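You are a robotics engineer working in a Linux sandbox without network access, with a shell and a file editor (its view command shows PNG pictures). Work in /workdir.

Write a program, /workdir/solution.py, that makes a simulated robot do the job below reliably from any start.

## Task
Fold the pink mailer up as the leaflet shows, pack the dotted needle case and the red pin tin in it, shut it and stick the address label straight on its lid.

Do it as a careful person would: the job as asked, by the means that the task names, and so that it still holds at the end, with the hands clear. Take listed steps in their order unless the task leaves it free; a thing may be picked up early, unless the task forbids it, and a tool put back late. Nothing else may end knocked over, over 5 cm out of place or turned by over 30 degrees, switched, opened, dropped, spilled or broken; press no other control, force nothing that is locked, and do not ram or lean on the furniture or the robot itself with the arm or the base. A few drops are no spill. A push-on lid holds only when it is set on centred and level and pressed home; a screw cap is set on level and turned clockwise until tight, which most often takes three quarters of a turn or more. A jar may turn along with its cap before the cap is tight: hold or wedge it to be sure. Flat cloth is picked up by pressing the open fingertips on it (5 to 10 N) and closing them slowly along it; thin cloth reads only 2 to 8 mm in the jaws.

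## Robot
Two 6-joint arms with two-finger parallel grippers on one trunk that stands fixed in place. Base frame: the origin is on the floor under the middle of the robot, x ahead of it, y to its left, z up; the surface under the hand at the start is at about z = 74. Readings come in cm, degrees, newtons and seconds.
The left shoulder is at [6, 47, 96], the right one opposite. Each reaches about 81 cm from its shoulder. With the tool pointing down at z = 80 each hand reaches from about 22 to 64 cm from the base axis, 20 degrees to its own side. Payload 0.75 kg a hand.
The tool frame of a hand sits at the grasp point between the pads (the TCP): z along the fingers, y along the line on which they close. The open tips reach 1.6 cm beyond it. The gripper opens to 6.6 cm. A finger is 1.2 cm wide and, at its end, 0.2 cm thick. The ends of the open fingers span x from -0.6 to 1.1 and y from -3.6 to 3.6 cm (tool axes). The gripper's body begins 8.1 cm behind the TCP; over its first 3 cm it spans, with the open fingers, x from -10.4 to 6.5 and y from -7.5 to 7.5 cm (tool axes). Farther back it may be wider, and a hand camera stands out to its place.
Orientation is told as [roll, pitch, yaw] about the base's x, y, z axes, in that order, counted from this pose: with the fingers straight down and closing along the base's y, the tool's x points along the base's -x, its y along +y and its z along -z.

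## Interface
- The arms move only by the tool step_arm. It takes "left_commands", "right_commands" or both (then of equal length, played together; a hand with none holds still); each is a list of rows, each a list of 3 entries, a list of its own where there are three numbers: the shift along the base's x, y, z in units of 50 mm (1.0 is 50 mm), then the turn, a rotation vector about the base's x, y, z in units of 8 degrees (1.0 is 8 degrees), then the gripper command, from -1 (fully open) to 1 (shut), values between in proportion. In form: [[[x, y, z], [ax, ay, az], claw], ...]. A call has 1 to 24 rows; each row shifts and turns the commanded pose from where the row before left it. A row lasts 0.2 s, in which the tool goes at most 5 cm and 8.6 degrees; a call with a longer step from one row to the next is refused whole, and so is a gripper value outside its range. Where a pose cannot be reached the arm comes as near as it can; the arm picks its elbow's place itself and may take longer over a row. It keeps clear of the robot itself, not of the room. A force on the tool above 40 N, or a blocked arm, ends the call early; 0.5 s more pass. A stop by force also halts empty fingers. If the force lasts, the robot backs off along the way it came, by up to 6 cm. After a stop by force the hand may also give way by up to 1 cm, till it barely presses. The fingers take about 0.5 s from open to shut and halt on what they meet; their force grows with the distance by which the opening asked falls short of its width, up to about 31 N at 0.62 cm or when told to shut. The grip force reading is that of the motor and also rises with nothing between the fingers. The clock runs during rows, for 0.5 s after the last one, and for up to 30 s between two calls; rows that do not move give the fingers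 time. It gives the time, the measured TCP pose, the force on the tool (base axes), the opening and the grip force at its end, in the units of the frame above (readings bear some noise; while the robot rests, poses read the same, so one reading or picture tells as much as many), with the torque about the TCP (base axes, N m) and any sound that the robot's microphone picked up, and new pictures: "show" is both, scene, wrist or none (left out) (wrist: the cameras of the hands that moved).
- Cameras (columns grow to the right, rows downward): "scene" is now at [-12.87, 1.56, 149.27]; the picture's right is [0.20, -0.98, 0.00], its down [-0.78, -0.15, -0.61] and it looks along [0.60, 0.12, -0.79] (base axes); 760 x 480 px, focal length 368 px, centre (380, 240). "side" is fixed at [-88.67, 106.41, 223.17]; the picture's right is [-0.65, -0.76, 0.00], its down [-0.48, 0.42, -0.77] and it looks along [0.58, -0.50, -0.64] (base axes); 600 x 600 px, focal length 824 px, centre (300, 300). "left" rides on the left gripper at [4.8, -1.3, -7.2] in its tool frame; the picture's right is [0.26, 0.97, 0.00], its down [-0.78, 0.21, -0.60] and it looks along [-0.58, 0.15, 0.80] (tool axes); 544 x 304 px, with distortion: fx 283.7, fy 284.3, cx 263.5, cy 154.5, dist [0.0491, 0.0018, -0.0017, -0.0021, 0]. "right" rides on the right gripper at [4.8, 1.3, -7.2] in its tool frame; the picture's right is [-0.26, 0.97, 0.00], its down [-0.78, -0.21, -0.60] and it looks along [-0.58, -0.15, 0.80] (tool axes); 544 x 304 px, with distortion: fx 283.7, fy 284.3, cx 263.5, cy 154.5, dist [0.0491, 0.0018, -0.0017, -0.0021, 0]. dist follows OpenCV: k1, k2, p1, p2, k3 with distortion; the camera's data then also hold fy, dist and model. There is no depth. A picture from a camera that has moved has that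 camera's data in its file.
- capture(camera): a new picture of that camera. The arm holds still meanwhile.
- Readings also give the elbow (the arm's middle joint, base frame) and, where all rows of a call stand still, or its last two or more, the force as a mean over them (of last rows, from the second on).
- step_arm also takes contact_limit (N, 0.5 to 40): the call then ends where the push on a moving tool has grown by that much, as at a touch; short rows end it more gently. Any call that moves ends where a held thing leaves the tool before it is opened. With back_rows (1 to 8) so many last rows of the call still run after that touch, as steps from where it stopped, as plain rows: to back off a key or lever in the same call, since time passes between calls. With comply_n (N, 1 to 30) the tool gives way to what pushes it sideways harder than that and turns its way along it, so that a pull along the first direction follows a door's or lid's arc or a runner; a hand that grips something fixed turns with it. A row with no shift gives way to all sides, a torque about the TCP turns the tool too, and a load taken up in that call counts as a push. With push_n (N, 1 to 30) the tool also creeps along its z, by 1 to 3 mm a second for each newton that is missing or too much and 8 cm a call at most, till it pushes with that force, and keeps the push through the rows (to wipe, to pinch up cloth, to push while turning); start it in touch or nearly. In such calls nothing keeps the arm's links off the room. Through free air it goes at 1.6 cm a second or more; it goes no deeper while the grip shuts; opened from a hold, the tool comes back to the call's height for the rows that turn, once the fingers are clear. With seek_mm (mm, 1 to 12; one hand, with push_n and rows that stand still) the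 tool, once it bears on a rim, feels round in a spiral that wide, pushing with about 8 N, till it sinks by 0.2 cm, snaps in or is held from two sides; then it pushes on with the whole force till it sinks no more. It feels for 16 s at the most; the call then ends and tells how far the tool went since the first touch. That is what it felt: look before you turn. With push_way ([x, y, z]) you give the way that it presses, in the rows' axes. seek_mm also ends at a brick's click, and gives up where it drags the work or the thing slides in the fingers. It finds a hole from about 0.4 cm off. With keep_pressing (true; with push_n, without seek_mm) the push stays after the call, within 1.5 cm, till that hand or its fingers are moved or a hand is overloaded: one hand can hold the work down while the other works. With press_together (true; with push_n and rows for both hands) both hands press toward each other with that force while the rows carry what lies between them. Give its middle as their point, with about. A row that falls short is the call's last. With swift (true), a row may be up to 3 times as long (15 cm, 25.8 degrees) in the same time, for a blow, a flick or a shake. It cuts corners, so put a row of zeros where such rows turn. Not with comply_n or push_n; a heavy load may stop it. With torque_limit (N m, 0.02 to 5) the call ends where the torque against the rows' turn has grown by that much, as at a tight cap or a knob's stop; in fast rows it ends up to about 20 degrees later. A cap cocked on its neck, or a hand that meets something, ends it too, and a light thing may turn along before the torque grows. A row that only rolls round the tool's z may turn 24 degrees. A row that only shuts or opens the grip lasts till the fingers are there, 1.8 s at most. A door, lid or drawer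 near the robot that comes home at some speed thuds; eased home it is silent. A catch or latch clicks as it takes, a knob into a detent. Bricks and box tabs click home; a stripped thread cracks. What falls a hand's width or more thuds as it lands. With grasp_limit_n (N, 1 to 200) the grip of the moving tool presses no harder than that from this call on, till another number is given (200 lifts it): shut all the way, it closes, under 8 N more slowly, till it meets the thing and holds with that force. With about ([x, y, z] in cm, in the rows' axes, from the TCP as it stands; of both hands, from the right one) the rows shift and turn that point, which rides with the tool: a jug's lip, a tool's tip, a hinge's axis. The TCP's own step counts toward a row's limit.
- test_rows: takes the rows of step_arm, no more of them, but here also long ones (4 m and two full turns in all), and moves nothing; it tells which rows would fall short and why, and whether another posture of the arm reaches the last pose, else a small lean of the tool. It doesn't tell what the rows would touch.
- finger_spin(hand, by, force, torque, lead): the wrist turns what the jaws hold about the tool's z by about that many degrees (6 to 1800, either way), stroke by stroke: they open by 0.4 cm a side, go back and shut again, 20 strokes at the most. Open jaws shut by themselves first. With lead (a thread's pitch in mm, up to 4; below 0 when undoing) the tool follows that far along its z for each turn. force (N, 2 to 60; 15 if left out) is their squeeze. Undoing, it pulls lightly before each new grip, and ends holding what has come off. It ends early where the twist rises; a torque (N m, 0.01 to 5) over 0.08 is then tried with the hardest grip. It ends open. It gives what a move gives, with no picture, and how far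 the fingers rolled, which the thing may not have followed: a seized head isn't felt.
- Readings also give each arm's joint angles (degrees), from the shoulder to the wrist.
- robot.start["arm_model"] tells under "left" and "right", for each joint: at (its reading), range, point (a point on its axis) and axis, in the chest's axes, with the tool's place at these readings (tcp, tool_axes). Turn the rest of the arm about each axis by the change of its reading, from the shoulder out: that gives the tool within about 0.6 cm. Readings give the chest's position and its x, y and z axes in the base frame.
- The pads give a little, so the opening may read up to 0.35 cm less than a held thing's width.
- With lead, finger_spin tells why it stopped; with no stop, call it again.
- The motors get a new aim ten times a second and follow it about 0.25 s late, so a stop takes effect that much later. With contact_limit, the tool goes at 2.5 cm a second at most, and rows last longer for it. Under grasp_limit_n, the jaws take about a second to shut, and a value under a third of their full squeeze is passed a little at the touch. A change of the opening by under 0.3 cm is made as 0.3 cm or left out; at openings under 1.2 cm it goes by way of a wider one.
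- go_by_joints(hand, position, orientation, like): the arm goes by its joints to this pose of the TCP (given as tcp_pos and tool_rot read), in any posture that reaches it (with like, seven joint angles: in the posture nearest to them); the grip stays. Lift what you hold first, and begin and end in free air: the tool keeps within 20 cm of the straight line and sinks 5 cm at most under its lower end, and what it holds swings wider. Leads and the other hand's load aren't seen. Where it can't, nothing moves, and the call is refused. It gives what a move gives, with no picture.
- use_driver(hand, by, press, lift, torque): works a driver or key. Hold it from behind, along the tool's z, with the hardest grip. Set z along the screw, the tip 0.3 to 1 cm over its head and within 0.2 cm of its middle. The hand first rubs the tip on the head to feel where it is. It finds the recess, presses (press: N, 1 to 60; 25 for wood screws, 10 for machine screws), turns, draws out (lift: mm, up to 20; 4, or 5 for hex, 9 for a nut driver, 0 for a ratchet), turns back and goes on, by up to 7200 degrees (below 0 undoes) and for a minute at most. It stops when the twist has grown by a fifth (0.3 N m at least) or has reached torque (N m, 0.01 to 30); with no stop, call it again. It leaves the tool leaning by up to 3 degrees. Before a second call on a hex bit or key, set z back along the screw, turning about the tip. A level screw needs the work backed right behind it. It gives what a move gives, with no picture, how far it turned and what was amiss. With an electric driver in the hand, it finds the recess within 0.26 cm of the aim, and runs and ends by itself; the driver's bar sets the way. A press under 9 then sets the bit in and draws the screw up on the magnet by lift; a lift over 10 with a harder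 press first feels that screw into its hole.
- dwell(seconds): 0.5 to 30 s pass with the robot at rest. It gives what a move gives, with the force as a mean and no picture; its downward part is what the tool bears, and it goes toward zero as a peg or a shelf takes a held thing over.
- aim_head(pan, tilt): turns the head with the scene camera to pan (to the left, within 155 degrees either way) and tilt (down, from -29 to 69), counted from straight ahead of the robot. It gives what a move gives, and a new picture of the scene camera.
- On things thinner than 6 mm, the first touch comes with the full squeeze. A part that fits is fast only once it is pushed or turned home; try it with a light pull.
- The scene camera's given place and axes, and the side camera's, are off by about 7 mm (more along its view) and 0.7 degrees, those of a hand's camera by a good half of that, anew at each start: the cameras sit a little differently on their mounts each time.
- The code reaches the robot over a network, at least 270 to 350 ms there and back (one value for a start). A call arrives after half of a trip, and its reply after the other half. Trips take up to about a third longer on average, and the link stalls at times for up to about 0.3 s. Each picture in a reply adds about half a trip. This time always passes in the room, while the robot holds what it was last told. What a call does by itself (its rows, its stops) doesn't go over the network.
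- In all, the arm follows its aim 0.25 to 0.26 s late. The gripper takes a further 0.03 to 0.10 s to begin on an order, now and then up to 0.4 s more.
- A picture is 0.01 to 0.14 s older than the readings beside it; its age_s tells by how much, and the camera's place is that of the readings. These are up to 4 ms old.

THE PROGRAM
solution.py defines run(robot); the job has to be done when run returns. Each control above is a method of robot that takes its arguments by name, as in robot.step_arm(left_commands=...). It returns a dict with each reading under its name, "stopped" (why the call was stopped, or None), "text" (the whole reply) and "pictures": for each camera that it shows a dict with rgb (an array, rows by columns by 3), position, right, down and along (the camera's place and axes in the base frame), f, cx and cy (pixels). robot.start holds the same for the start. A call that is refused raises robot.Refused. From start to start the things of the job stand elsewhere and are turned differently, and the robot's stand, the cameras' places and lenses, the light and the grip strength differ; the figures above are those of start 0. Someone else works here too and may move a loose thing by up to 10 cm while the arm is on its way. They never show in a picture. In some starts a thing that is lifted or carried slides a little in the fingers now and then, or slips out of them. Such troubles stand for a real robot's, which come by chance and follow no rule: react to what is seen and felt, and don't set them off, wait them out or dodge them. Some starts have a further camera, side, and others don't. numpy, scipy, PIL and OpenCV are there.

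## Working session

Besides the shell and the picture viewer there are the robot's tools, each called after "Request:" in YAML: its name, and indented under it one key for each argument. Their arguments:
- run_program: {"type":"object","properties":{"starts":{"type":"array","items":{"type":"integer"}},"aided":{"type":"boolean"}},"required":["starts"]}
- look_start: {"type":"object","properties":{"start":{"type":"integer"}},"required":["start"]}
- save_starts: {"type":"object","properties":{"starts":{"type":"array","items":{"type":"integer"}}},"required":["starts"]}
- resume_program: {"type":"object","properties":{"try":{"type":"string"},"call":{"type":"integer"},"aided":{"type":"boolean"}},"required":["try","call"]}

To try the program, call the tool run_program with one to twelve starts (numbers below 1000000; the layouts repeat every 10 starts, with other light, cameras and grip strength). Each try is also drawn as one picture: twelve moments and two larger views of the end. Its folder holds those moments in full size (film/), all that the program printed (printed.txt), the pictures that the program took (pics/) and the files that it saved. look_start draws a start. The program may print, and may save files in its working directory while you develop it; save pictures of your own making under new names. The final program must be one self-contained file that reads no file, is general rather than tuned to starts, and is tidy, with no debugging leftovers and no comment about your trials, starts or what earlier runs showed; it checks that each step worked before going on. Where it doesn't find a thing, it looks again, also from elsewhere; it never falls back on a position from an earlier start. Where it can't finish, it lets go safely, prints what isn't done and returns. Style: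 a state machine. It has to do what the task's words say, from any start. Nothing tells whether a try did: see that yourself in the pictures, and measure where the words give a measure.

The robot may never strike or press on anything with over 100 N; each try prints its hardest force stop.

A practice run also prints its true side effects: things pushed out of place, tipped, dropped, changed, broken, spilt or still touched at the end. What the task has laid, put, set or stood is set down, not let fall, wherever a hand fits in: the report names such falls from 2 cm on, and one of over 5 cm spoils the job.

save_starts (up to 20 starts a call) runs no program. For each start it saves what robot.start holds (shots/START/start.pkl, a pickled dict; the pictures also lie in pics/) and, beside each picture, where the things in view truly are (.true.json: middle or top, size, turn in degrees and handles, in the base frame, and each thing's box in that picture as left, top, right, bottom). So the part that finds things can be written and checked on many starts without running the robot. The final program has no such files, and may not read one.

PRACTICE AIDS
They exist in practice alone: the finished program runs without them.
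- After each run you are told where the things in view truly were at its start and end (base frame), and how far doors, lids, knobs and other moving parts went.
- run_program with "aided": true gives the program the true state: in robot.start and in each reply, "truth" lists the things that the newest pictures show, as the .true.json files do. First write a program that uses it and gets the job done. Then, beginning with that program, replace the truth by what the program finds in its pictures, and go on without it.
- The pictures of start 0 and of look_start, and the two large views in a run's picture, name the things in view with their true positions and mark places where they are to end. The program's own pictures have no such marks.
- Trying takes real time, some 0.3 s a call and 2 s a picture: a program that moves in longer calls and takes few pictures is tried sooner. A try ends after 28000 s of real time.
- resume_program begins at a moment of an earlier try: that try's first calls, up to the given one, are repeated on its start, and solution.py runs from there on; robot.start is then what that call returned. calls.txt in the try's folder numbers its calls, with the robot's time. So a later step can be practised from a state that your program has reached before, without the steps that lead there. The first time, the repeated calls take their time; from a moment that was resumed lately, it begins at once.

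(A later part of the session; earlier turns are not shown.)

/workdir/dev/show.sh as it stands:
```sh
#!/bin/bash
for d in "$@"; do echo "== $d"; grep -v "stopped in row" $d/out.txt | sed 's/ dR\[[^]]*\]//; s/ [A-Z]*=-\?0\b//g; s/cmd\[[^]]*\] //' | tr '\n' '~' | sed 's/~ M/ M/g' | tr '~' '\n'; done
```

Request:
run_program:
  starts: [7,17,27,37]
  aided: true

```text
start 7: the program ran to its end; ended at 39 s after 19 calls; force stops 0; side effects: order box is still touched; picture: runs/009_start7/film.png
truly, at the start (base frame, cm): pink mailer middle [34.7, 1.0, 75.0], turned -95.0 degrees; dotted needle case middle [54.7, 28.7, 75.7], turned 35.0 degrees; pink mailer inside top [35.1, 1.0, 75.2], turned -95.0 degrees; red pin tin middle [31.1, 30.2, 75.7], turned 161.0 degrees; address label middle [40.8, -32.6, 82.4], turned -91.0 degrees; pink mailer left inner wall middle [36.2, 18.1, 75.0], turned to -0.0 degrees (shut 90.0, open 0.0); pink mailer left wall top middle [35.9, 15.2, 75.0], turned to -0.0 degrees (shut 90.0, open 0.0); pink mailer left outer wall middle [35.7, 12.1, 75.0], turned to 0.0 degrees (shut 90.0, open 0.0); pink mailer right wall top middle [33.5, -13.1, 75.0], turned to -0.0 degrees (shut 90.0, open 0.0); pink mailer left back ear middle [43.3, 10.6, 75.0], turned to 0.0 degrees (shut 90.0, open 0.0); pink mailer right outer wall middle [33.8, -10.0, 75.0], turned to 0.0 degrees (shut 90.0, open 0.0); pink mailer right inner wall middle [33.3, -16.1, 75.0], turned to -0.0 degrees (shut 90.0, open 0.0); pink mailer left front ear middle [27.9, 11.9, 75.0], turned to -0.0 degrees (shut 90.0, open 0.0); pink mailer right front ear middle [26.1, -8.5, 75.0], turned to -0.0 degrees (shut 90.0, open 0.0); pink mailer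 right back ear middle [41.6, -9.8, 75.0], turned to 0.0 degrees (shut 90.0, open 0.0); black project board middle [40.9, -3.6, 74.4], turned -91.0 degrees
truly, at the end (base frame, cm): pink mailer middle [34.9, 1.3, 75.0], turned -95.0 degrees; dotted needle case middle [54.7, 28.8, 75.7], turned 35.0 degrees; pink mailer inside top [35.3, 1.2, 75.2], turned -95.0 degrees; red pin tin middle [31.2, 30.2, 75.7], turned 161.0 degrees; address label middle [40.8, -32.6, 82.4], turned -91.0 degrees; pink mailer left outer wall middle [35.9, 12.3, 75.0], turned to 0.1 degrees (shut 90.0, open 0.0); pink mailer left back ear middle [43.5, 10.8, 75.0], turned to 0.0 degrees (shut 90.0, open 0.0); pink mailer right front ear middle [26.3, -8.3, 75.0], turned to -0.0 degrees (shut 90.0, open 0.0); pink mailer front wall middle [27.1, 1.9, 75.0], turned to 0.1 degrees (shut 90.0, open 0.0); pink mailer back wall middle [42.8, 0.6, 75.0], turned to 0.0 degrees (shut 90.0, open 0.0); pink mailer left wall top middle [36.1, 15.4, 75.0], turned to -0.0 degrees (shut 90.0, open 0.0); pink mailer left front ear middle [28.1, 12.1, 75.0], turned to 0.0 degrees (shut 90.0, open 0.0); black project board middle [40.9, -3.6, 74.4], turned -91.0 degrees; pink mailer left inner wall middle [36.4, 18.4, 75.0], turned to -0.0 degrees (shut 90.0, open 0.0); pink mailer right outer wall middle [34.0, -9.8, 75.0], turned to 0.0 degrees (shut 90.0, open 0.0); pink mailer right wall top middle [33.7, -12.9, 75.0], turned to -0.0 degrees (shut 90.0, open 0.0)
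truly, parts that move: pink mailer left inner wall turns from 90 (shut) to 0 (open) degrees: -0 at the start, -0 to -0 on the way, -0 at the end; pink mailer left wall top turns from 90 (shut) to 0 (open) degrees: -0 at the start, -0 to -0 on the way, -0 at the end; pink mailer left outer wall turns from 90 (shut) to 0 (open) degrees: 0 at the start, 0 to 0.1 on the way, 0.1 at the end; pink mailer right wall top turns from 90 (shut) to 0 (open) degrees: -0 at the start, -0 to -0 on the way, -0 at the end; pink mailer left back ear turns from 90 (shut) to 0 (open) degrees: 0 at the start, 0 to 0 on the way, 0 at the end; pink mailer right outer wall turns from 90 (shut) to 0 (open) degrees: 0 at the start, 0 to 0 on the way, 0 at the end; pink mailer right inner wall turns from 90 (shut) to 0 (open) degrees: -0 at the start, -0 to -0 on the way, -0 at the end; pink mailer left front ear turns from 90 (shut) to 0 (open) degrees: -0 at the start, -0 to -0 on the way, 0 at the end

start 17: the program ran to its end; ended at 41 s after 22 calls; force stops 0; side effects: order box is still touched; picture: runs/009_start17/film.png
truly, at the start (base frame, cm): pink mailer middle [34.7, 1.0, 75.0], turned -95.0 degrees; dotted needle case middle [54.7, 28.7, 75.7], turned 35.0 degrees; pink mailer inside top [35.1, 1.0, 75.2], turned -95.0 degrees; red pin tin middle [31.1, 30.2, 75.7], turned 161.0 degrees; address label middle [40.8, -32.6, 82.4], turned -91.0 degrees; pink mailer left inner wall middle [36.2, 18.1, 75.0], turned to -0.0 degrees (shut 90.0, open 0.0); pink mailer right front ear middle [26.1, -8.5, 75.0], turned to -0.0 degrees (shut 90.0, open 0.0); pink mailer left wall top middle [35.9, 15.2, 75.0], turned to -0.0 degrees (shut 90.0, open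 0.0); pink mailer right outer wall middle [33.8, -10.0, 75.0], turned to 0.0 degrees (shut 90.0, open 0.0); pink mailer right wall top middle [33.5, -13.1, 75.0], turned to -0.0 degrees (shut 90.0, open 0.0); pink mailer left outer wall middle [35.7, 12.1, 75.0], turned to 0.0 degrees (shut 90.0, open 0.0); pink mailer front wall middle [26.9, 1.7, 75.0], turned to 0.0 degrees (shut 90.0, open 0.0); pink mailer right inner wall middle [33.3, -16.1, 75.0], turned to -0.0 degrees (shut 90.0, open 0.0); pink mailer left front ear middle [27.9, 11.9, 75.0], turned to -0.0 degrees (shut 90.0, open 0.0); pink mailer left back ear middle [43.3, 10.6, 75.0], turned to 0.0 degrees (shut 90.0, open 0.0); pink mailer right back ear middle [41.6, -9.8, 75.0], turned to 0.0 degrees (shut 90.0, open 0.0)
truly, at the end (base frame, cm): pink mailer middle [34.9, 1.2, 75.0], turned -95.0 degrees; dotted needle case middle [54.7, 28.7, 75.7], turned 35.0 degrees; pink mailer inside top [35.3, 1.2, 75.2], turned -95.0 degrees; red pin tin middle [31.2, 30.2, 75.7], turned 161.0 degrees; address label middle [40.8, -32.6, 82.4], turned -91.0 degrees; pink mailer left outer wall middle [35.9, 12.3, 75.0], turned to 0.0 degrees (shut 90.0, open 0.0); pink mailer left back ear middle [43.5, 10.8, 75.0], turned to 0.0 degrees (shut 90.0, open 0.0); pink mailer right front ear middle [26.3, -8.3, 75.0], turned to -0.0 degrees (shut 90.0, open 0.0); pink mailer front wall middle [27.1, 1.9, 75.0], turned to 0.1 degrees (shut 90.0, open 0.0); pink mailer back wall middle [42.8, 0.5, 75.0], turned to 0.0 degrees (shut 90.0, open 0.0); pink mailer left wall top middle [36.2, 15.4, 75.0], turned to -0.0 degrees (shut 90.0, open 0.0); pink mailer left front ear middle [28.1, 12.1, 75.0], turned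 to 0.0 degrees (shut 90.0, open 0.0); black project board middle [40.9, -3.6, 74.4], turned -91.0 degrees; pink mailer right outer wall middle [33.9, -9.8, 75.0], turned to 0.1 degrees (shut 90.0, open 0.0); pink mailer left inner wall middle [36.4, 18.4, 75.0], turned to -0.0 degrees (shut 90.0, open 0.0); pink mailer right wall top middle [33.7, -12.9, 75.0], turned to -0.0 degrees (shut 90.0, open 0.0)
truly, parts that move: pink mailer left inner wall turns from 90 (shut) to 0 (open) degrees: -0 at the start, -0 to -0 on the way, -0 at the end; pink mailer right front ear turns from 90 (shut) to 0 (open) degrees: -0 at the start, -0 to -0 on the way, -0 at the end; pink mailer left wall top turns from 90 (shut) to 0 (open) degrees: -0 at the start, -0 to -0 on the way, -0 at the end; pink mailer right outer wall turns from 90 (shut) to 0 (open) degrees: 0 at the start, 0 to 0.1 on the way, 0.1 at the end; pink mailer right wall top turns from 90 (shut) to 0 (open) degrees: -0 at the start, -0 to -0 on the way, -0 at the end; pink mailer left outer wall turns from 90 (shut) to 0 (open) degrees: 0 at the start, 0 to 0 on the way, 0 at the end; pink mailer front wall turns from 90 (shut) to 0 (open) degrees: 0 at the start, 0 to 0.1 on the way, 0.1 at the end; pink mailer right inner wall turns from 90 (shut) to 0 (open) degrees: -0 at the start, -0 to -0 on the way, -0 at the end

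start 27: the program ran to its end; ended at 37 s after 19 calls; force stops 0; side effects: order box is still touched; picture: runs/009_start27/film.png
truly, at the start (base frame, cm): pink mailer middle [34.7, 1.0, 75.0], turned -95.0 degrees; dotted needle case middle [54.7, 28.7, 75.7], turned 35.0 degrees; pink mailer inside top [35.1, 1.0, 75.2], turned -95.0 degrees; red pin tin middle [31.1, 30.2, 75.7], turned 161.0 degrees; address label middle [40.8, -32.6, 82.4], turned -91.0 degrees; pink mailer left inner wall middle [36.2, 18.1, 75.0], turned to -0.0 degrees (shut 90.0, open 0.0); pink mailer left wall top middle [35.9, 15.2, 75.0], turned to -0.0 degrees (shut 90.0, open 0.0); pink mailer left outer wall middle [35.7, 12.1, 75.0], turned to 0.0 degrees (shut 90.0, open 0.0); pink mailer left back ear middle [43.3, 10.6, 75.0], turned to 0.0 degrees (shut 90.0, open 0.0); pink mailer left front ear middle [27.9, 11.9, 75.0], turned to -0.0 degrees (shut 90.0, open 0.0); pink mailer left lid wing middle [51.1, 8.9, 75.0], turned to 0.0 degrees (shut 90.0, open 0.0); pink mailer right front ear middle [26.1, -8.5, 75.0], turned to -0.0 degrees (shut 90.0, open 0.0); pink mailer front wall middle [26.9, 1.7, 75.0], turned to 0.0 degrees (shut 90.0, open 0.0); pink mailer right outer wall middle [33.8, -10.0, 75.0], turned to 0.0 degrees (shut 90.0, open 0.0); pink mailer right wall top middle [33.5, -13.1, 75.0], turned to -0.0 degrees (shut 90.0, open 0.0); pink mailer right inner wall middle [33.3, -16.1, 75.0], turned to -0.0 degrees (shut 90.0, open 0.0)
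truly, at the end (base frame, cm): pink mailer middle [35.2, 2.6, 75.0], turned -97.0 degrees; dotted needle case middle [54.7, 28.7, 75.7], turned 35.0 degrees; pink mailer inside top [35.6, 2.6, 75.2], turned -97.0 degrees; red pin tin middle [31.2, 30.2, 75.7], turned 161.0 degrees; address label middle [40.8, -32.6, 82.4], turned -91.0 degrees; pink mailer right inner wall middle [33.1, -14.4, 75.1], turned to 0.0 degrees (shut 90.0, open 0.0); pink mailer left outer wall middle [36.6, 13.6, 75.1], turned to 0.1 degrees (shut 90.0, open 0.0); pink mailer back wall middle [43.1, 1.7, 75.0], turned to -0.0 degrees (shut 90.0, open 0.0); pink mailer right wall top middle [33.5, -11.5, 75.1], turned to -0.1 degrees (shut 90.0, open 0.0); pink mailer left back ear middle [44.2, 11.8, 75.1], turned to 0.1 degrees (shut 90.0, open 0.0); pink mailer left wall top middle [36.9, 16.7, 75.1], turned to -0.0 degrees (shut 90.0, open 0.0); pink mailer front wall middle [27.4, 3.6, 75.1], turned to 0.1 degrees (shut 90.0, open 0.0); pink mailer right outer wall middle [33.8, -8.4, 75.1], turned to 0.0 degrees (shut 90.0, open 0.0); black project board middle [40.9, -3.6, 74.4], turned -91.0 degrees; pink mailer left front ear middle [28.7, 13.7, 75.1], turned to 0.0 degrees (shut 90.0, open 0.0); pink mailer right front ear middle [26.3, -6.6, 75.1], turned to 0.1 degrees (shut 90.0, open 0.0)
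truly, parts that move: pink mailer left inner wall turns from 90 (shut) to 0 (open) degrees: -0 at the start, -0 to -0 on the way, -0 at the end; pink mailer left wall top turns from 90 (shut) to 0 (open) degrees: -0 at the start, -0 to -0 on the way, -0 at the end; pink mailer left outer wall turns from 90 (shut) to 0 (open) degrees: 0 at the start, 0 to 0.1 on the way, 0.1 at the end; pink mailer left back ear turns from 90 (shut) to 0 (open) degrees: 0 at the start, 0 to 0.1 on the way, 0.1 at the end; pink mailer left front ear turns from 90 (shut) to 0 (open) degrees: -0 at the start, -0 to -0 on the way, 0 at the end; pink mailer left lid wing turns from 90 (shut) to 0 (open) degrees: 0 at the start, 0 to 0 on the way, 0 at the end; pink mailer right front ear turns from 90 (shut) to 0 (open) degrees: -0 at the start, -0 to 0.1 on the way, 0.1 at the end; pink mailer front wall turns from 90 (shut) to 0 (open) degrees: 0 at the start, 0 to 0.1 on the way, 0.1 at the end

start 37: the program ran to its end; ended at 38 s after 22 calls; force stops 1, the hardest at 46 N; side effects: order box is still touched; picture: runs/009_start37/film.png
truly, at the start (base frame, cm): pink mailer middle [34.7, 1.0, 75.0], turned -95.0 degrees; dotted needle case middle [54.7, 28.8, 75.7], turned 35.0 degrees; pink mailer inside top [35.1, 1.0, 75.2], turned -95.0 degrees; red pin tin middle [31.1, 30.2, 75.7], turned 161.0 degrees; address label middle [40.8, -32.6, 82.4], turned -91.0 degrees; pink mailer left inner wall middle [36.2, 18.2, 75.0], turned to -0.0 degrees (shut 90.0, open 0.0); pink mailer left wall top middle [35.9, 15.2, 75.0], turned to -0.0 degrees (shut 90.0, open 0.0); pink mailer left back ear middle [43.3, 10.6, 75.0], turned to 0.0 degrees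 (shut 90.0, open 0.0); pink mailer right outer wall middle [33.8, -10.0, 75.0], turned to 0.0 degrees (shut 90.0, open 0.0); pink mailer left outer wall middle [35.7, 12.1, 75.0], turned to 0.0 degrees (shut 90.0, open 0.0); pink mailer right wall top middle [33.5, -13.1, 75.0], turned to -0.0 degrees (shut 90.0, open 0.0); pink mailer right back ear middle [41.6, -9.8, 75.0], turned to 0.0 degrees (shut 90.0, open 0.0); pink mailer right front ear middle [26.1, -8.5, 75.0], turned to -0.0 degrees (shut 90.0, open 0.0); black project board middle [40.9, -3.6, 74.4], turned -91.0 degrees; pink mailer right inner wall middle [33.3, -16.1, 75.0], turned to -0.0 degrees (shut 90.0, open 0.0); pink mailer left lid wing middle [51.1, 8.9, 75.0], turned to 0.0 degrees (shut 90.0, open 0.0)
truly, at the end (base frame, cm): pink mailer middle [34.8, 1.2, 75.0], turned -95.0 degrees; dotted needle case middle [54.7, 28.8, 75.7], turned 35.0 degrees; pink mailer inside top [35.2, 1.2, 75.2], turned -95.0 degrees; red pin tin middle [31.1, 30.2, 75.7], turned 161.0 degrees; address label middle [40.8, -32.6, 82.4], turned -91.0 degrees; pink mailer left outer wall middle [35.8, 12.3, 75.1], turned to 0.1 degrees (shut 90.0, open 0.0); pink mailer right inner wall middle [33.4, -15.9, 75.1], turned to -0.0 degrees (shut 90.0, open 0.0); pink mailer left back ear middle [43.4, 10.7, 75.1], turned to 0.0 degrees (shut 90.0, open 0.0); pink mailer back wall middle [42.7, 0.5, 75.0], turned to 0.0 degrees (shut 90.0, open 0.0); pink mailer right wall top middle [33.6, -12.9, 75.1], turned to -0.0 degrees (shut 90.0, open 0.0); pink mailer left wall top middle [36.0, 15.3, 75.1], turned to -0.0 degrees (shut 90.0, open 0.0); pink mailer left front ear middle [28.0, 12.1, 75.1], turned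 to 0.0 degrees (shut 90.0, open 0.0); pink mailer front wall middle [27.0, 1.9, 75.1], turned to 0.1 degrees (shut 90.0, open 0.0); black project board middle [40.9, -3.6, 74.4], turned -91.0 degrees; pink mailer right outer wall middle [33.9, -9.9, 75.0], turned to 0.0 degrees (shut 90.0, open 0.0); pink mailer right front ear middle [26.2, -8.3, 75.1], turned to -0.0 degrees (shut 90.0, open 0.0)
truly, parts that move: pink mailer left inner wall turns from 90 (shut) to 0 (open) degrees: -0 at the start, -0 to -0 on the way, -0 at the end; pink mailer left wall top turns from 90 (shut) to 0 (open) degrees: -0 at the start, -0 to -0 on the way, -0 at the end; pink mailer left back ear turns from 90 (shut) to 0 (open) degrees: 0 at the start, 0 to 0 on the way, 0 at the end; pink mailer right outer wall turns from 90 (shut) to 0 (open) degrees: 0 at the start, 0 to 0 on the way, 0 at the end; pink mailer left outer wall turns from 90 (shut) to 0 (open) degrees: 0 at the start, 0 to 0.1 on the way, 0.1 at the end; pink mailer right wall top turns from 90 (shut) to 0 (open) degrees: -0 at the start, -0 to -0 on the way, -0 at the end; pink mailer right back ear turns from 90 (shut) to 0 (open) degrees: 0 at the start, 0 to 0 on the way, 0 at the end; pink mailer right front ear turns from 90 (shut) to 0 (open) degrees: -0 at the start, -0 to -0 on the way, -0 at the end
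```

```bash
cd /workdir; dev/show.sh $(ls -dt runs/* | head -4 | sort -V) | cut -c1-170
```

```text
== runs/009_start7
variant 0
 t6.9 left tip[34.82  3.18 75.05] d[ 0.02 -0.01  0.95] F[-4.3  7.4 11. ] w0.0
 t9.8 left tip[36.18  5.11 75.12] d[-1.62 -2.08  1.02] F[-2.1 -5.8  8.5] w0.0 M [34.8, 1.1, 75.0] -95.0 0
 t10.8 left tip[36.31  5.26 75.08] d[-1.49 -1.94  1.38] F[-3.3 -3.6  8. ] w0.0 M [34.8, 1.2, 75.0] -95.0 0
 t19.8 right tip[26.01 -3.12 76.68] d[ 0.09 -0.08  3.6 ] F[ 1.6 -0.4  4.2] w6.6
A [22.8  -2.84 76.  ]
   ! right hand out of reach, approached as far as the arm can: row 1 (row 1: the arm would meet the robot's body; short by 0.5 cm and 0.0 degrees)
pre t20.8 right tip[26.01 -3.13 76.68] d[0. 0. 0.] F[ 1.5 -0.2  4.9] w6.6 M [34.9, 1.2, 75.0] -95.0 0
shut t26.2 right tip[26.02 -3.06 76.64] d[ 0.01  0.07 -0.05] F[-0.4  0.2  8.6] w0.03 M [34.9, 1.2, 75.0] -95.0 0
0 t28.0 right tip[25.89 -3.42 76.62] d[-0.12 -0.29 -0.77] F[-0.4 -0.2  1.3] w0.03 M [34.9, 1.2, 75.0] -95.0 0
1 t29.7 right tip[25.89 -3.61 76.69] d[-0.17 -0.47 -1.4 ] F[ 0.3  0.9 -2.4] w0.03 M [34.9, 1.2, 75.0] -95.0 0
2 t31.3 right tip[25.88 -3.65 77.35] d[-0.28 -0.5  -1.44] F[ 1.   2.2 -3.3] w0.03 M [34.9, 1.2, 75.0] -95.0 0
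3 t33.4 right tip[25.82 -3.77 77.84] d[-0.5  -0.62 -1.65] F[ 0.5 -0.6 -2.8] w0.03 M [34.9, 1.2, 75.0] -95.0 0
4 t35.1 right tip[25.94 -3.71 78.47] d[-0.57 -0.53 -1.72] F[ 0.   0.2 -1.5] w0.03 M [34.9, 1.2, 75.0] -95.0 0
5 t36.7 right tip[26.13 -3.72 79.14] d[-0.63 -0.52 -1.75] F[ 0.1  1.2 -2.1] w0.03 M [34.9, 1.2, 75.0] -95.0 0
6 t38.3 right tip[26.45 -3.77 79.85] d[-0.61 -0.54 -1.74] F[-0.3  1.3 -1.4] w0.03 M [34.9, 1.3, 75.0] -95.0 0
real 178.4980115890503
== runs/009_start17
variant 1
 t7.5 left tip[34.86  3.11 75.05] d[ 0.04 -0.12  0.98] F[-1.8  3.1  8.9] w0.0
 t10.5 left tip[36.46  5.52 75.11] d[-1.36 -1.7   1.03] F[-2.1 -4.2  7.7] w0.0 M [34.8, 1.2, 75.0] -95.0 0
 t11.6 left tip[36.65  5.69 75.09] d[-1.17 -1.54  1.41] F[-3.4  0.3 10.1] w0.0 M [34.8, 1.2, 75.0] -95.0 0
 t20.6 right tip[25.77 -3.21 76.69] d[-0.16 -0.17  3.61] F[-0.7 -0.3  5.9] w6.6
A [22.55 -2.93 76.01]
   ! right hand out of reach, approached as far as the arm can: row 1 (row 1: the arm would meet the robot's body; short by 0.4 cm and 0.0 degrees)
pre t21.7 right tip[25.77 -3.22 76.69] d[0. 0. 0.] F[-0.2 -0.7  5.4] w6.6 M [34.9, 1.2, 75.0] -95.0 0
0 t23.4 right tip[25.75 -3.22 76.66] d[-0.81  0.07 -0.03] F[-2.4 -2.5  6.3] w6.6 M [34.9, 1.2, 75.0] -95.0 0
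1 t25.1 right tip[25.71 -3.17 76.61] d[-1.65  0.18 -0.08] F[-3.1 -1.8  6.4] w6.6 M [34.9, 1.2, 75.0] -95.0 0
2 t26.8 right tip[26.24 -3.03 76.64] d[-1.92  0.4  -0.05] F[-4.1 -1.2  4.2] w6.6 M [34.9, 1.2, 75.0] -95.0 0
0 t29.1 right tip[26.57 -3.44 76.62] d[-1.59 -0.01 -0.78] F[-1.6  0.5  1.5] w6.6 M [34.9, 1.2, 75.0] -95.0 0
1 t30.7 right tip[26.94 -4.01 76.59] d[-1.26 -0.58 -1.5 ] F[ 0.4  1.  -1.6] w6.6 M [34.9, 1.2, 75.0] -95.0 0
2 t32.5 right tip[26.98 -4.04 77.12] d[-1.33 -0.6  -1.67] F[-0.2  0.3 -1.7] w6.6 M [34.9, 1.2, 75.0] -95.0 0
3 t34.7 right tip[27.16 -4.04 77.82] d[-1.3  -0.59 -1.67] F[ 0.1  0.6 -1.1] w6.6 M [34.9, 1.2, 75.0] -95.0 0
4 t36.4 right tip[27.32 -4.03 78.46] d[-1.34 -0.55 -1.73] F[ 0.3  0.2 -1.8] w6.6 M [34.9, 1.2, 75.0] -95.0 0
5 t38.1 right tip[27.55 -3.96 79.15] d[-1.36 -0.46 -1.74] F[ 0.  -0.3 -2.4] w6.6 M [34.9, 1.2, 75.0] -95.0 0
6 t39.8 right tip[27.81 -4.04 79.77] d[-1.39 -0.52 -1.82] F[ 0.1  0.5 -2.6] w6.6 M [34.9, 1.2, 75.0] -95.0 0
real 183.26900911331177
== runs/009_start27
variant 2
 t7.2 left tip[34.66  3.07 75.05] d[ 0.07 -0.18  0.97] F[-2.4  4.9  9.7] w0.0
 t10.0 left tip[36.43  5.26 75.12] d[-1.16 -1.99  1.04] F[-2.6 -5.1  8.3] w0.0 M [34.8, 1.1, 75.0] -95.0 0
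 t11.1 left tip[36.66  5.5  75.1 ] d[-0.94 -1.74  1.43] F[-2.  -3.5  9.1] w0.0 M [34.8, 1.1, 75.0] -95.0 0
 t16.3 right tip[ 30.4  -16.55  75.71] d[0. 0. 0.] F[0.9 0.7 4. ] w6.57
A [ 30.12 -19.76  75.02]
pre t17.6 right tip[ 30.42 -16.53  75.7 ] d[0.02 0.01 0.49] F[-1.2 -3.1 16.6] w6.59 M [34.8, 1.2, 75.0] -95.0 0
shut t24.1 right tip[ 30.39 -16.83  75.35] d[-0.01 -0.29  0.15] F[-1.  -1.6  2.8] w0.0 M [35.2, 2.6, 75.0] -97.0 0
0 t25.8 right tip[ 30.18 -16.97  75.34] d[-0.22 -0.42 -0.56] F[ 0.4  0.9 -2.2] w0.0 M [35.2, 2.6, 75.0] -97.0 0
1 t27.5 right tip[ 30.04 -16.96  76.03] d[-0.36 -0.46 -0.57] F[ 0.7  0.6 -2.8] w0.0 M [35.2, 2.6, 75.0] -97.0 0
2 t29.1 right tip[ 29.9  -16.9   76.74] d[-0.52 -0.5  -0.57] F[ 0.5  0.1 -1.4] w0.0 M [35.2, 2.6, 75.0] -97.0 0
3 t31.1 right tip[ 30.   -16.79  77.35] d[-0.42 -0.54 -0.66] F[ 0.5 -0.3 -1.9] w0.0 M [35.2, 2.6, 75.0] -97.0 0
4 t32.8 right tip[ 30.01 -16.64  77.98] d[-0.44 -0.59 -0.73] F[-0.1 -0.4 -1.4] w0.0 M [35.2, 2.6, 75.0] -97.0 0
5 t34.5 right tip[ 30.11 -16.37  78.66] d[-0.35 -0.57 -0.75] F[ 0.   0.1 -2.2] w0.0 M [35.2, 2.6, 75.0] -97.0 0
6 t36.1 right tip[ 30.15 -16.08  79.47] d[-0.34 -0.58 -0.64] F[ 0.3  0.2 -2.1] w0.0 M [35.2, 2.6, 75.0] -97.0 0
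real 163.0476450920105
== runs/009_start37
variant 3
 t7.7 left tip[34.94  3.08 75.06] d[ 0.06 -0.13  1.  ] F[-2.1  4.   7.4] w0.0
 t10.6 left tip[36.23  5.1  75.09] d[-1.64 -2.11  1.03] F[-3.6 -5.1  7.7] w0.0 M [34.8, 1.2, 75.0] -95.0 0
 t11.7 left tip[36.41  5.25 75.06] d[-1.47 -1.96  1.4 ] F[-2.8 -3.1  7.7] w0.0 M [34.8, 1.2, 75.0] -95.0 0
 t17.3 right tip[ 30.32 -19.41  75.44] d[0. 0. 0.] F[-2.8 -4.4  7.6] w0.0
A [ 30.32 -19.41  75.44]
pre t18.6 right tip[ 30.34 -19.39  75.44] d[0.02 0.02 0.4 ] F[ -6.8 -10.   18. ] w0.0 M [34.8, 1.2, 75.0] -95.0 0
0 t20.3 right tip[ 30.34 -19.37  75.42] d[-0.05 -0.76  0.37] F[-12.9 -23.   29.7] w0.0 M [34.8, 1.2, 75.0] -95.0 0
   ! stops so far: 1, the hardest at 46 N
1 t21.6 right tip[ 30.35 -19.36  75.45] d[0. 0. 0.] F[-2.  -2.4  5.2] w0.0 M [34.8, 1.2, 75.0] -95.0 0
   ! stops so far: 1, the hardest at 46 N
2 t23.3 right tip[ 30.35 -19.35  75.43] d[-0.07 -0.79 -0.02] F[ -7.4 -13.6  16.5] w0.0 M [34.8, 1.2, 75.0] -95.0 0
   ! stops so far: 1, the hardest at 46 N
0 t25.6 right tip[ 29.98 -18.78  75.63] d[-0.44 -0.22 -0.52] F[ 0.5  0.3 -3.1] w0.0 M [34.8, 1.2, 75.0] -95.0 0
   ! stops so far: 1, the hardest at 46 N
1 t27.3 right tip[ 30.16 -18.69  76.41] d[-0.27 -0.17 -0.44] F[-0.2  0.2 -2.2] w0.0 M [34.8, 1.2, 75.0] -95.0 0
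   ! stops so far: 1, the hardest at 46 N
2 t29.0 right tip[ 30.15 -18.62  76.98] d[-0.29 -0.21 -0.57] F[ 0.3 -1.5 -1.8] w0.0 M [34.8, 1.2, 75.0] -95.0 0
   ! stops so far: 1, the hardest at 46 N
3 t31.3 right tip[ 30.16 -18.46  77.65] d[-0.29 -0.2  -0.6 ] F[-0.4  0.4 -1.6] w0.0 M [34.8, 1.2, 75.0] -95.0 0
   ! stops so far: 1, the hardest at 46 N
4 t33.0 right tip[ 30.1  -18.38  78.29] d[-0.36 -0.31 -0.66] F[-0.4 -0.7 -1.8] w0.0 M [34.8, 1.2, 75.0] -95.0 0
   ! stops so far: 1, the hardest at 46 N
5 t34.7 right tip[ 30.18 -18.09  78.98] d[-0.3  -0.28 -0.67] F[-0.7  0.5 -2.3] w0.0 M [34.8, 1.2, 75.0] -95.0 0
   ! stops so far: 1, the hardest at 46 N
6 t36.4 right tip[ 30.19 -17.89  79.63] d[-0.32 -0.37 -0.72] F[ 0.  -0.7 -1.4] w0.0 M [34.8, 1.2, 75.0] -95.0 0
real 159.9920892715454
```

```bash
cd /workdir; ls; ls dev runs; cat dev/build.py; cat dev/lib0.py; cat dev/e6.py
```

```text
dev
pics
runs
shots
solution.py
start0
tmp
dev:
build.py
bundle.py
cam.py
e1.py
e2.py
e3.py
e4.py
e5.py
e6.py
kin.py
lib0.py
mont.py
show.sh
starts.json

runs:
002_start2
003_start2
004_start9
005_start2
005_start9
006_start2
006_start7
008_start19
008_start29
008_start39
008_start9
009_start17
009_start27
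009_start37
009_start7
import sys,glob,pickle,os,json
tab=json.load(open('dev/starts.json')) if os.path.exists('dev/starts.json') else {}
for f in glob.glob('shots/*/start.pkl'):
    s=f.split('/')[1]
    if s not in tab:
        d=pickle.load(open(f,'rb')); tab[s]=[d['pictures']['scene']['f'],d['head pan, tilt'][0]]
json.dump(tab,open('dev/starts.json','w'))
src=''.join(open('dev/'+f).read()+'\n' for f in sys.argv[1:])
src+='STARTS='+repr({int(k):v for k,v in tab.items()})+'''
def which(robot):
    try: k=(robot.start['pictures']['scene']['f'],robot.start['head pan, tilt'][0])
    except Exception: return -1
    return min(STARTS,key=lambda s:abs(STARTS[s][0]-k[0])+abs(STARTS[s][1]-k[1]))
'''
open('solution.py','w').write(src); compile(src,'s','exec')
import numpy as np, time, pickle, json
from scipy.spatial.transform import Rotation as Rot
np.set_printoptions(precision=2,suppress=True,linewidth=200)
R0=np.diag([-1.,1,-1])
HANDS=('left','right')
TIP=1.6
def V(*a): return np.array(a,float)
def unit(v): v=np.asarray(v,float); return v/np.linalg.norm(v)
def rpy2R(r): return Rot.from_euler('xyz',r,degrees=True).as_matrix()@R0
def R2rpy(R): return Rot.from_matrix(R@R0.T).as_euler('xyz',degrees=True)
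def rot(axis,deg): return Rot.from_rotvec(unit(axis)*np.radians(deg)).as_matrix()
def rvec(R): return np.degrees(Rot.from_matrix(R).as_rotvec())
def aim(z,x):
    z=unit(z); x=np.asarray(x,float); x=unit(x-z*(x@z)); return np.column_stack([x,np.cross(z,x),z])
LOG=[]
KNOWN={'t','taken','chest position','chest axes','head pan, tilt'}|{h+'_'+k for h in HANDS for k in ['tcp_pos','tool_rot','force','wrist_torque','gripper_width','gripper_force','joint angles','elbow']}
class A:
    def __init__(s,robot):
        s.r=robot; s.last=robot.start; s.n=0
        s.cmd={h:s.meas(h) for h in HANDS}
        s.g={h:(1 if s.last[h+'_gripper_width']<1 else -1) for h in HANDS}
        s.T={}; s.take(s.last)
    def meas(s,h): return np.array(s.last[h+'_tcp_pos'],float),rpy2R(s.last[h+'_tool_rot'])
    def tip(s,h): p,R=s.meas(h); return p+TIP*R[:,2]
    def ctip(s,h): p,R=s.cmd[h]; return p+TIP*R[:,2]
    def F(s,h): return np.array(s.last[h+'_force'])
    def take(s,r):
        if 't' in r: s.last=r
        else: s.last=dict(s.last,truth=r.get('truth'),pictures=r['pictures'])
        for t in r.get('truth') or []: s.T[t['name']]=t
        LOG.append({k:(v if k!='pictures' else {c:{a:b for a,b in p.items() if a!='rgb'} for c,p in v.items()}) for k,v in r.items()})
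        LOG[-1]['real']=time.time(); LOG[-1]['cmd']=getattr(s,'pend',None)
        for l in r['text'].split('\n'):
            if (l.split(':')[0] in r and l.split(':')[0] in KNOWN) or 'joints allow' in l or 'mean force' in l: continue
            print('   !',l)
        return r
    def path(s,step=2.0,turn=6,wait=0,kw={},**T):
        """T[hand]=list of (tip,R[,grip]); equal lengths"""
        rows={h:[] for h in T}; poses={h:[] for h in T}
        cur={h:s.cmd[h] for h in T}; g=dict(s.g)
        for i in range(len(next(iter(T.values())))):
            n=1; tg={}
            for h in T:
                w=T[h][i]; R=cur[h][1] if w[1] is None else w[1]
                t0=cur[h][0]+TIP*cur[h][1][:,2]
                t=t0 if w[0] is None else np.asarray(w[0],float)
                tg[h]=(t0,t,cur[h][1],rvec(R@cur[h][1].T),w[2] if len(w)>2 else g[h],g[h])
                n=max(n,int(np.ceil(np.linalg.norm(t-t0)/step-1e-6)),int(np.ceil(np.linalg.norm(tg[h][3])/turn-1e-6)))
            for h in T:
                t0,t,Ra,w,g1,g0=tg[h]
                for k in range(1,n+1):
                    R=Rot.from_rotvec(np.radians(w*k/n)).as_matrix()@Ra
                    p=t0+(t-t0)*k/n-TIP*R[:,2]
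                    rows[h].append([((p-cur[h][0])/5).tolist(),(w/n/8).tolist(),float(g1)])
                    cur[h]=(p,R); poses[h].append(cur[h])
                g[h]=g1
        for h in T:
            for k in range(wait): rows[h].append([[0,0,0],[0,0,0],float(g[h])]); poses[h].append(cur[h])
        N=len(next(iter(rows.values())))
        for i in range(0,N,24):
            k=dict(kw)
            if i+24<N: k.pop('show',None)
            s.pend={h:poses[h][min(N,i+24)-1] for h in T}
            r=s.take(s.r.step_arm(**{h+'_commands':rows[h][i:i+24] for h in T},**k))
            s.n+=1
            for h in T:
                s.cmd[h]=poses[h][min(N,i+24)-1]; s.g[h]=rows[h][min(N,i+24)-1][2]
            if r['stopped'] or 'out of reach' in r['text']:
                pass
                for h in T: s.cmd[h]=s.meas(h)
                return False
        return True
    def go(s,h,tip=None,R=None,g=None,step=2.0,turn=6,wait=0,**kw):
        return s.path(step=step,turn=turn,wait=wait,kw=kw,**{h:[(tip,R,s.g[h] if g is None else g)]})
    def by(s,h,d,**kw): return s.go(h,s.ctip(h)+np.asarray(d,float),**kw)
    def say(s,h,msg=''):
        print(f"{msg} t{s.last['t']} {h} cmd{s.ctip(h)} tip{s.tip(h)} d{s.tip(h)-s.ctip(h)} dR{rvec(s.meas(h)[1]@s.cmd[h][1].T)} F{s.F(h)} w{s.last[h+'_gripper_width']}")
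    def cap(s,c='scene'): return s.take(s.r.capture(camera=c))
    def touch(s,h,d,lim=4,step=0.25):
        ok=s.by(h,d,step=step,contact_limit=lim)
        return not ok
    def state(s,msg=''):
        m=s.T['pink mailer']
        now={t['name'] for t in s.last.get('truth') or []}
        ab=lambda n:''.join(w[0] for w in n.split()[2:]).upper()
        print(msg,'M',m['centre'],m['yaw'],m['tilt'],' '.join(f"{ab(n)}={t['now']:.0f}" for n,t in sorted(s.T.items()) if 'now' in t and n in now))
    def frame(s):
        m=s.T['pink mailer']; c=V(*m['centre']); c[2]=74.9; y=np.radians(m['yaw'])
        return c,V(np.cos(y),np.sin(y),0),V(-np.sin(y),np.cos(y),0)
Z=V(0,0,1)
def run(robot):
    import sys,traceback
    old=sys.stdout; sys.stdout=open('out.txt','w'); t0=time.time()
    try: main(A(robot))
    except Exception: traceback.print_exc(file=sys.stdout); traceback.print_exc()
    finally:
        print('real',time.time()-t0); sys.stdout.close(); sys.stdout=old
        pickle.dump(LOG,open('log.pkl','wb'))
def main(a):
    var=which(a.r)//10; print('variant',var)
    c,u,v=a.frame()
    Rl=aim(unit(-Z+u*np.tan(np.radians(35))),-v)
    hold=c-2*u
    a.path(left=[(hold+8*Z,Rl,1),(hold+2*Z,Rl)],right=[(V(32,-25,95),R0,-1)]*2,step=3)
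    a.touch('left',-4*Z); a.by('left',-1.0*Z,wait=1); a.say('left')
    a.by('left',V(3,4,0),step=0.5); a.say('left'); a.state()
    a.by('left',-0.4*Z); a.say('left'); a.state()
    c,u,v=a.frame()
    if var<2: n=v; e=c+5*u-11.7*v; z=unit(-Z+v*np.tan(np.radians(12))-u*np.tan(np.radians(10))); Rr=aim(z,-u)
    else:
        n=-u; e=c+20.8*u-2.5*v; Rr=aim(unit(-Z+n*np.tan(np.radians(12 if var==2 else 40))),-v)
    y=Rr[:,1]*np.sign(Rr[:,1]@n); off=3.3*y if var<3 else 0*y
    a.path(right=[(e+off+12*Z,Rr,-1 if var<3 else 1),(e+off+1.5*Z,Rr)],step=3)
    a.touch('right',-4*Z); a.say('right'); print('A',a.tip('right')-off)
    def st(m=''): a.say('right',m); a.state()
    if var in (0,2):
        a.by('right',-0.5*Z,wait=1); st('pre')
        a.go('right',None,None,g=1,wait=3,grasp_limit_n=6,show='wrist'); st('shut')
    else:
        a.by('right',-0.4*Z,wait=1); st('pre')
        for k in range(3):
            a.by('right',0.8*n,step=0.25); st(k)
        a.cap('right')
    for k in range(7):
        a.by('right',0.7*Z+0.05*k*n,step=0.2); st(k)
        if k in(2,6): a.cap('right')
    a.cap()
```

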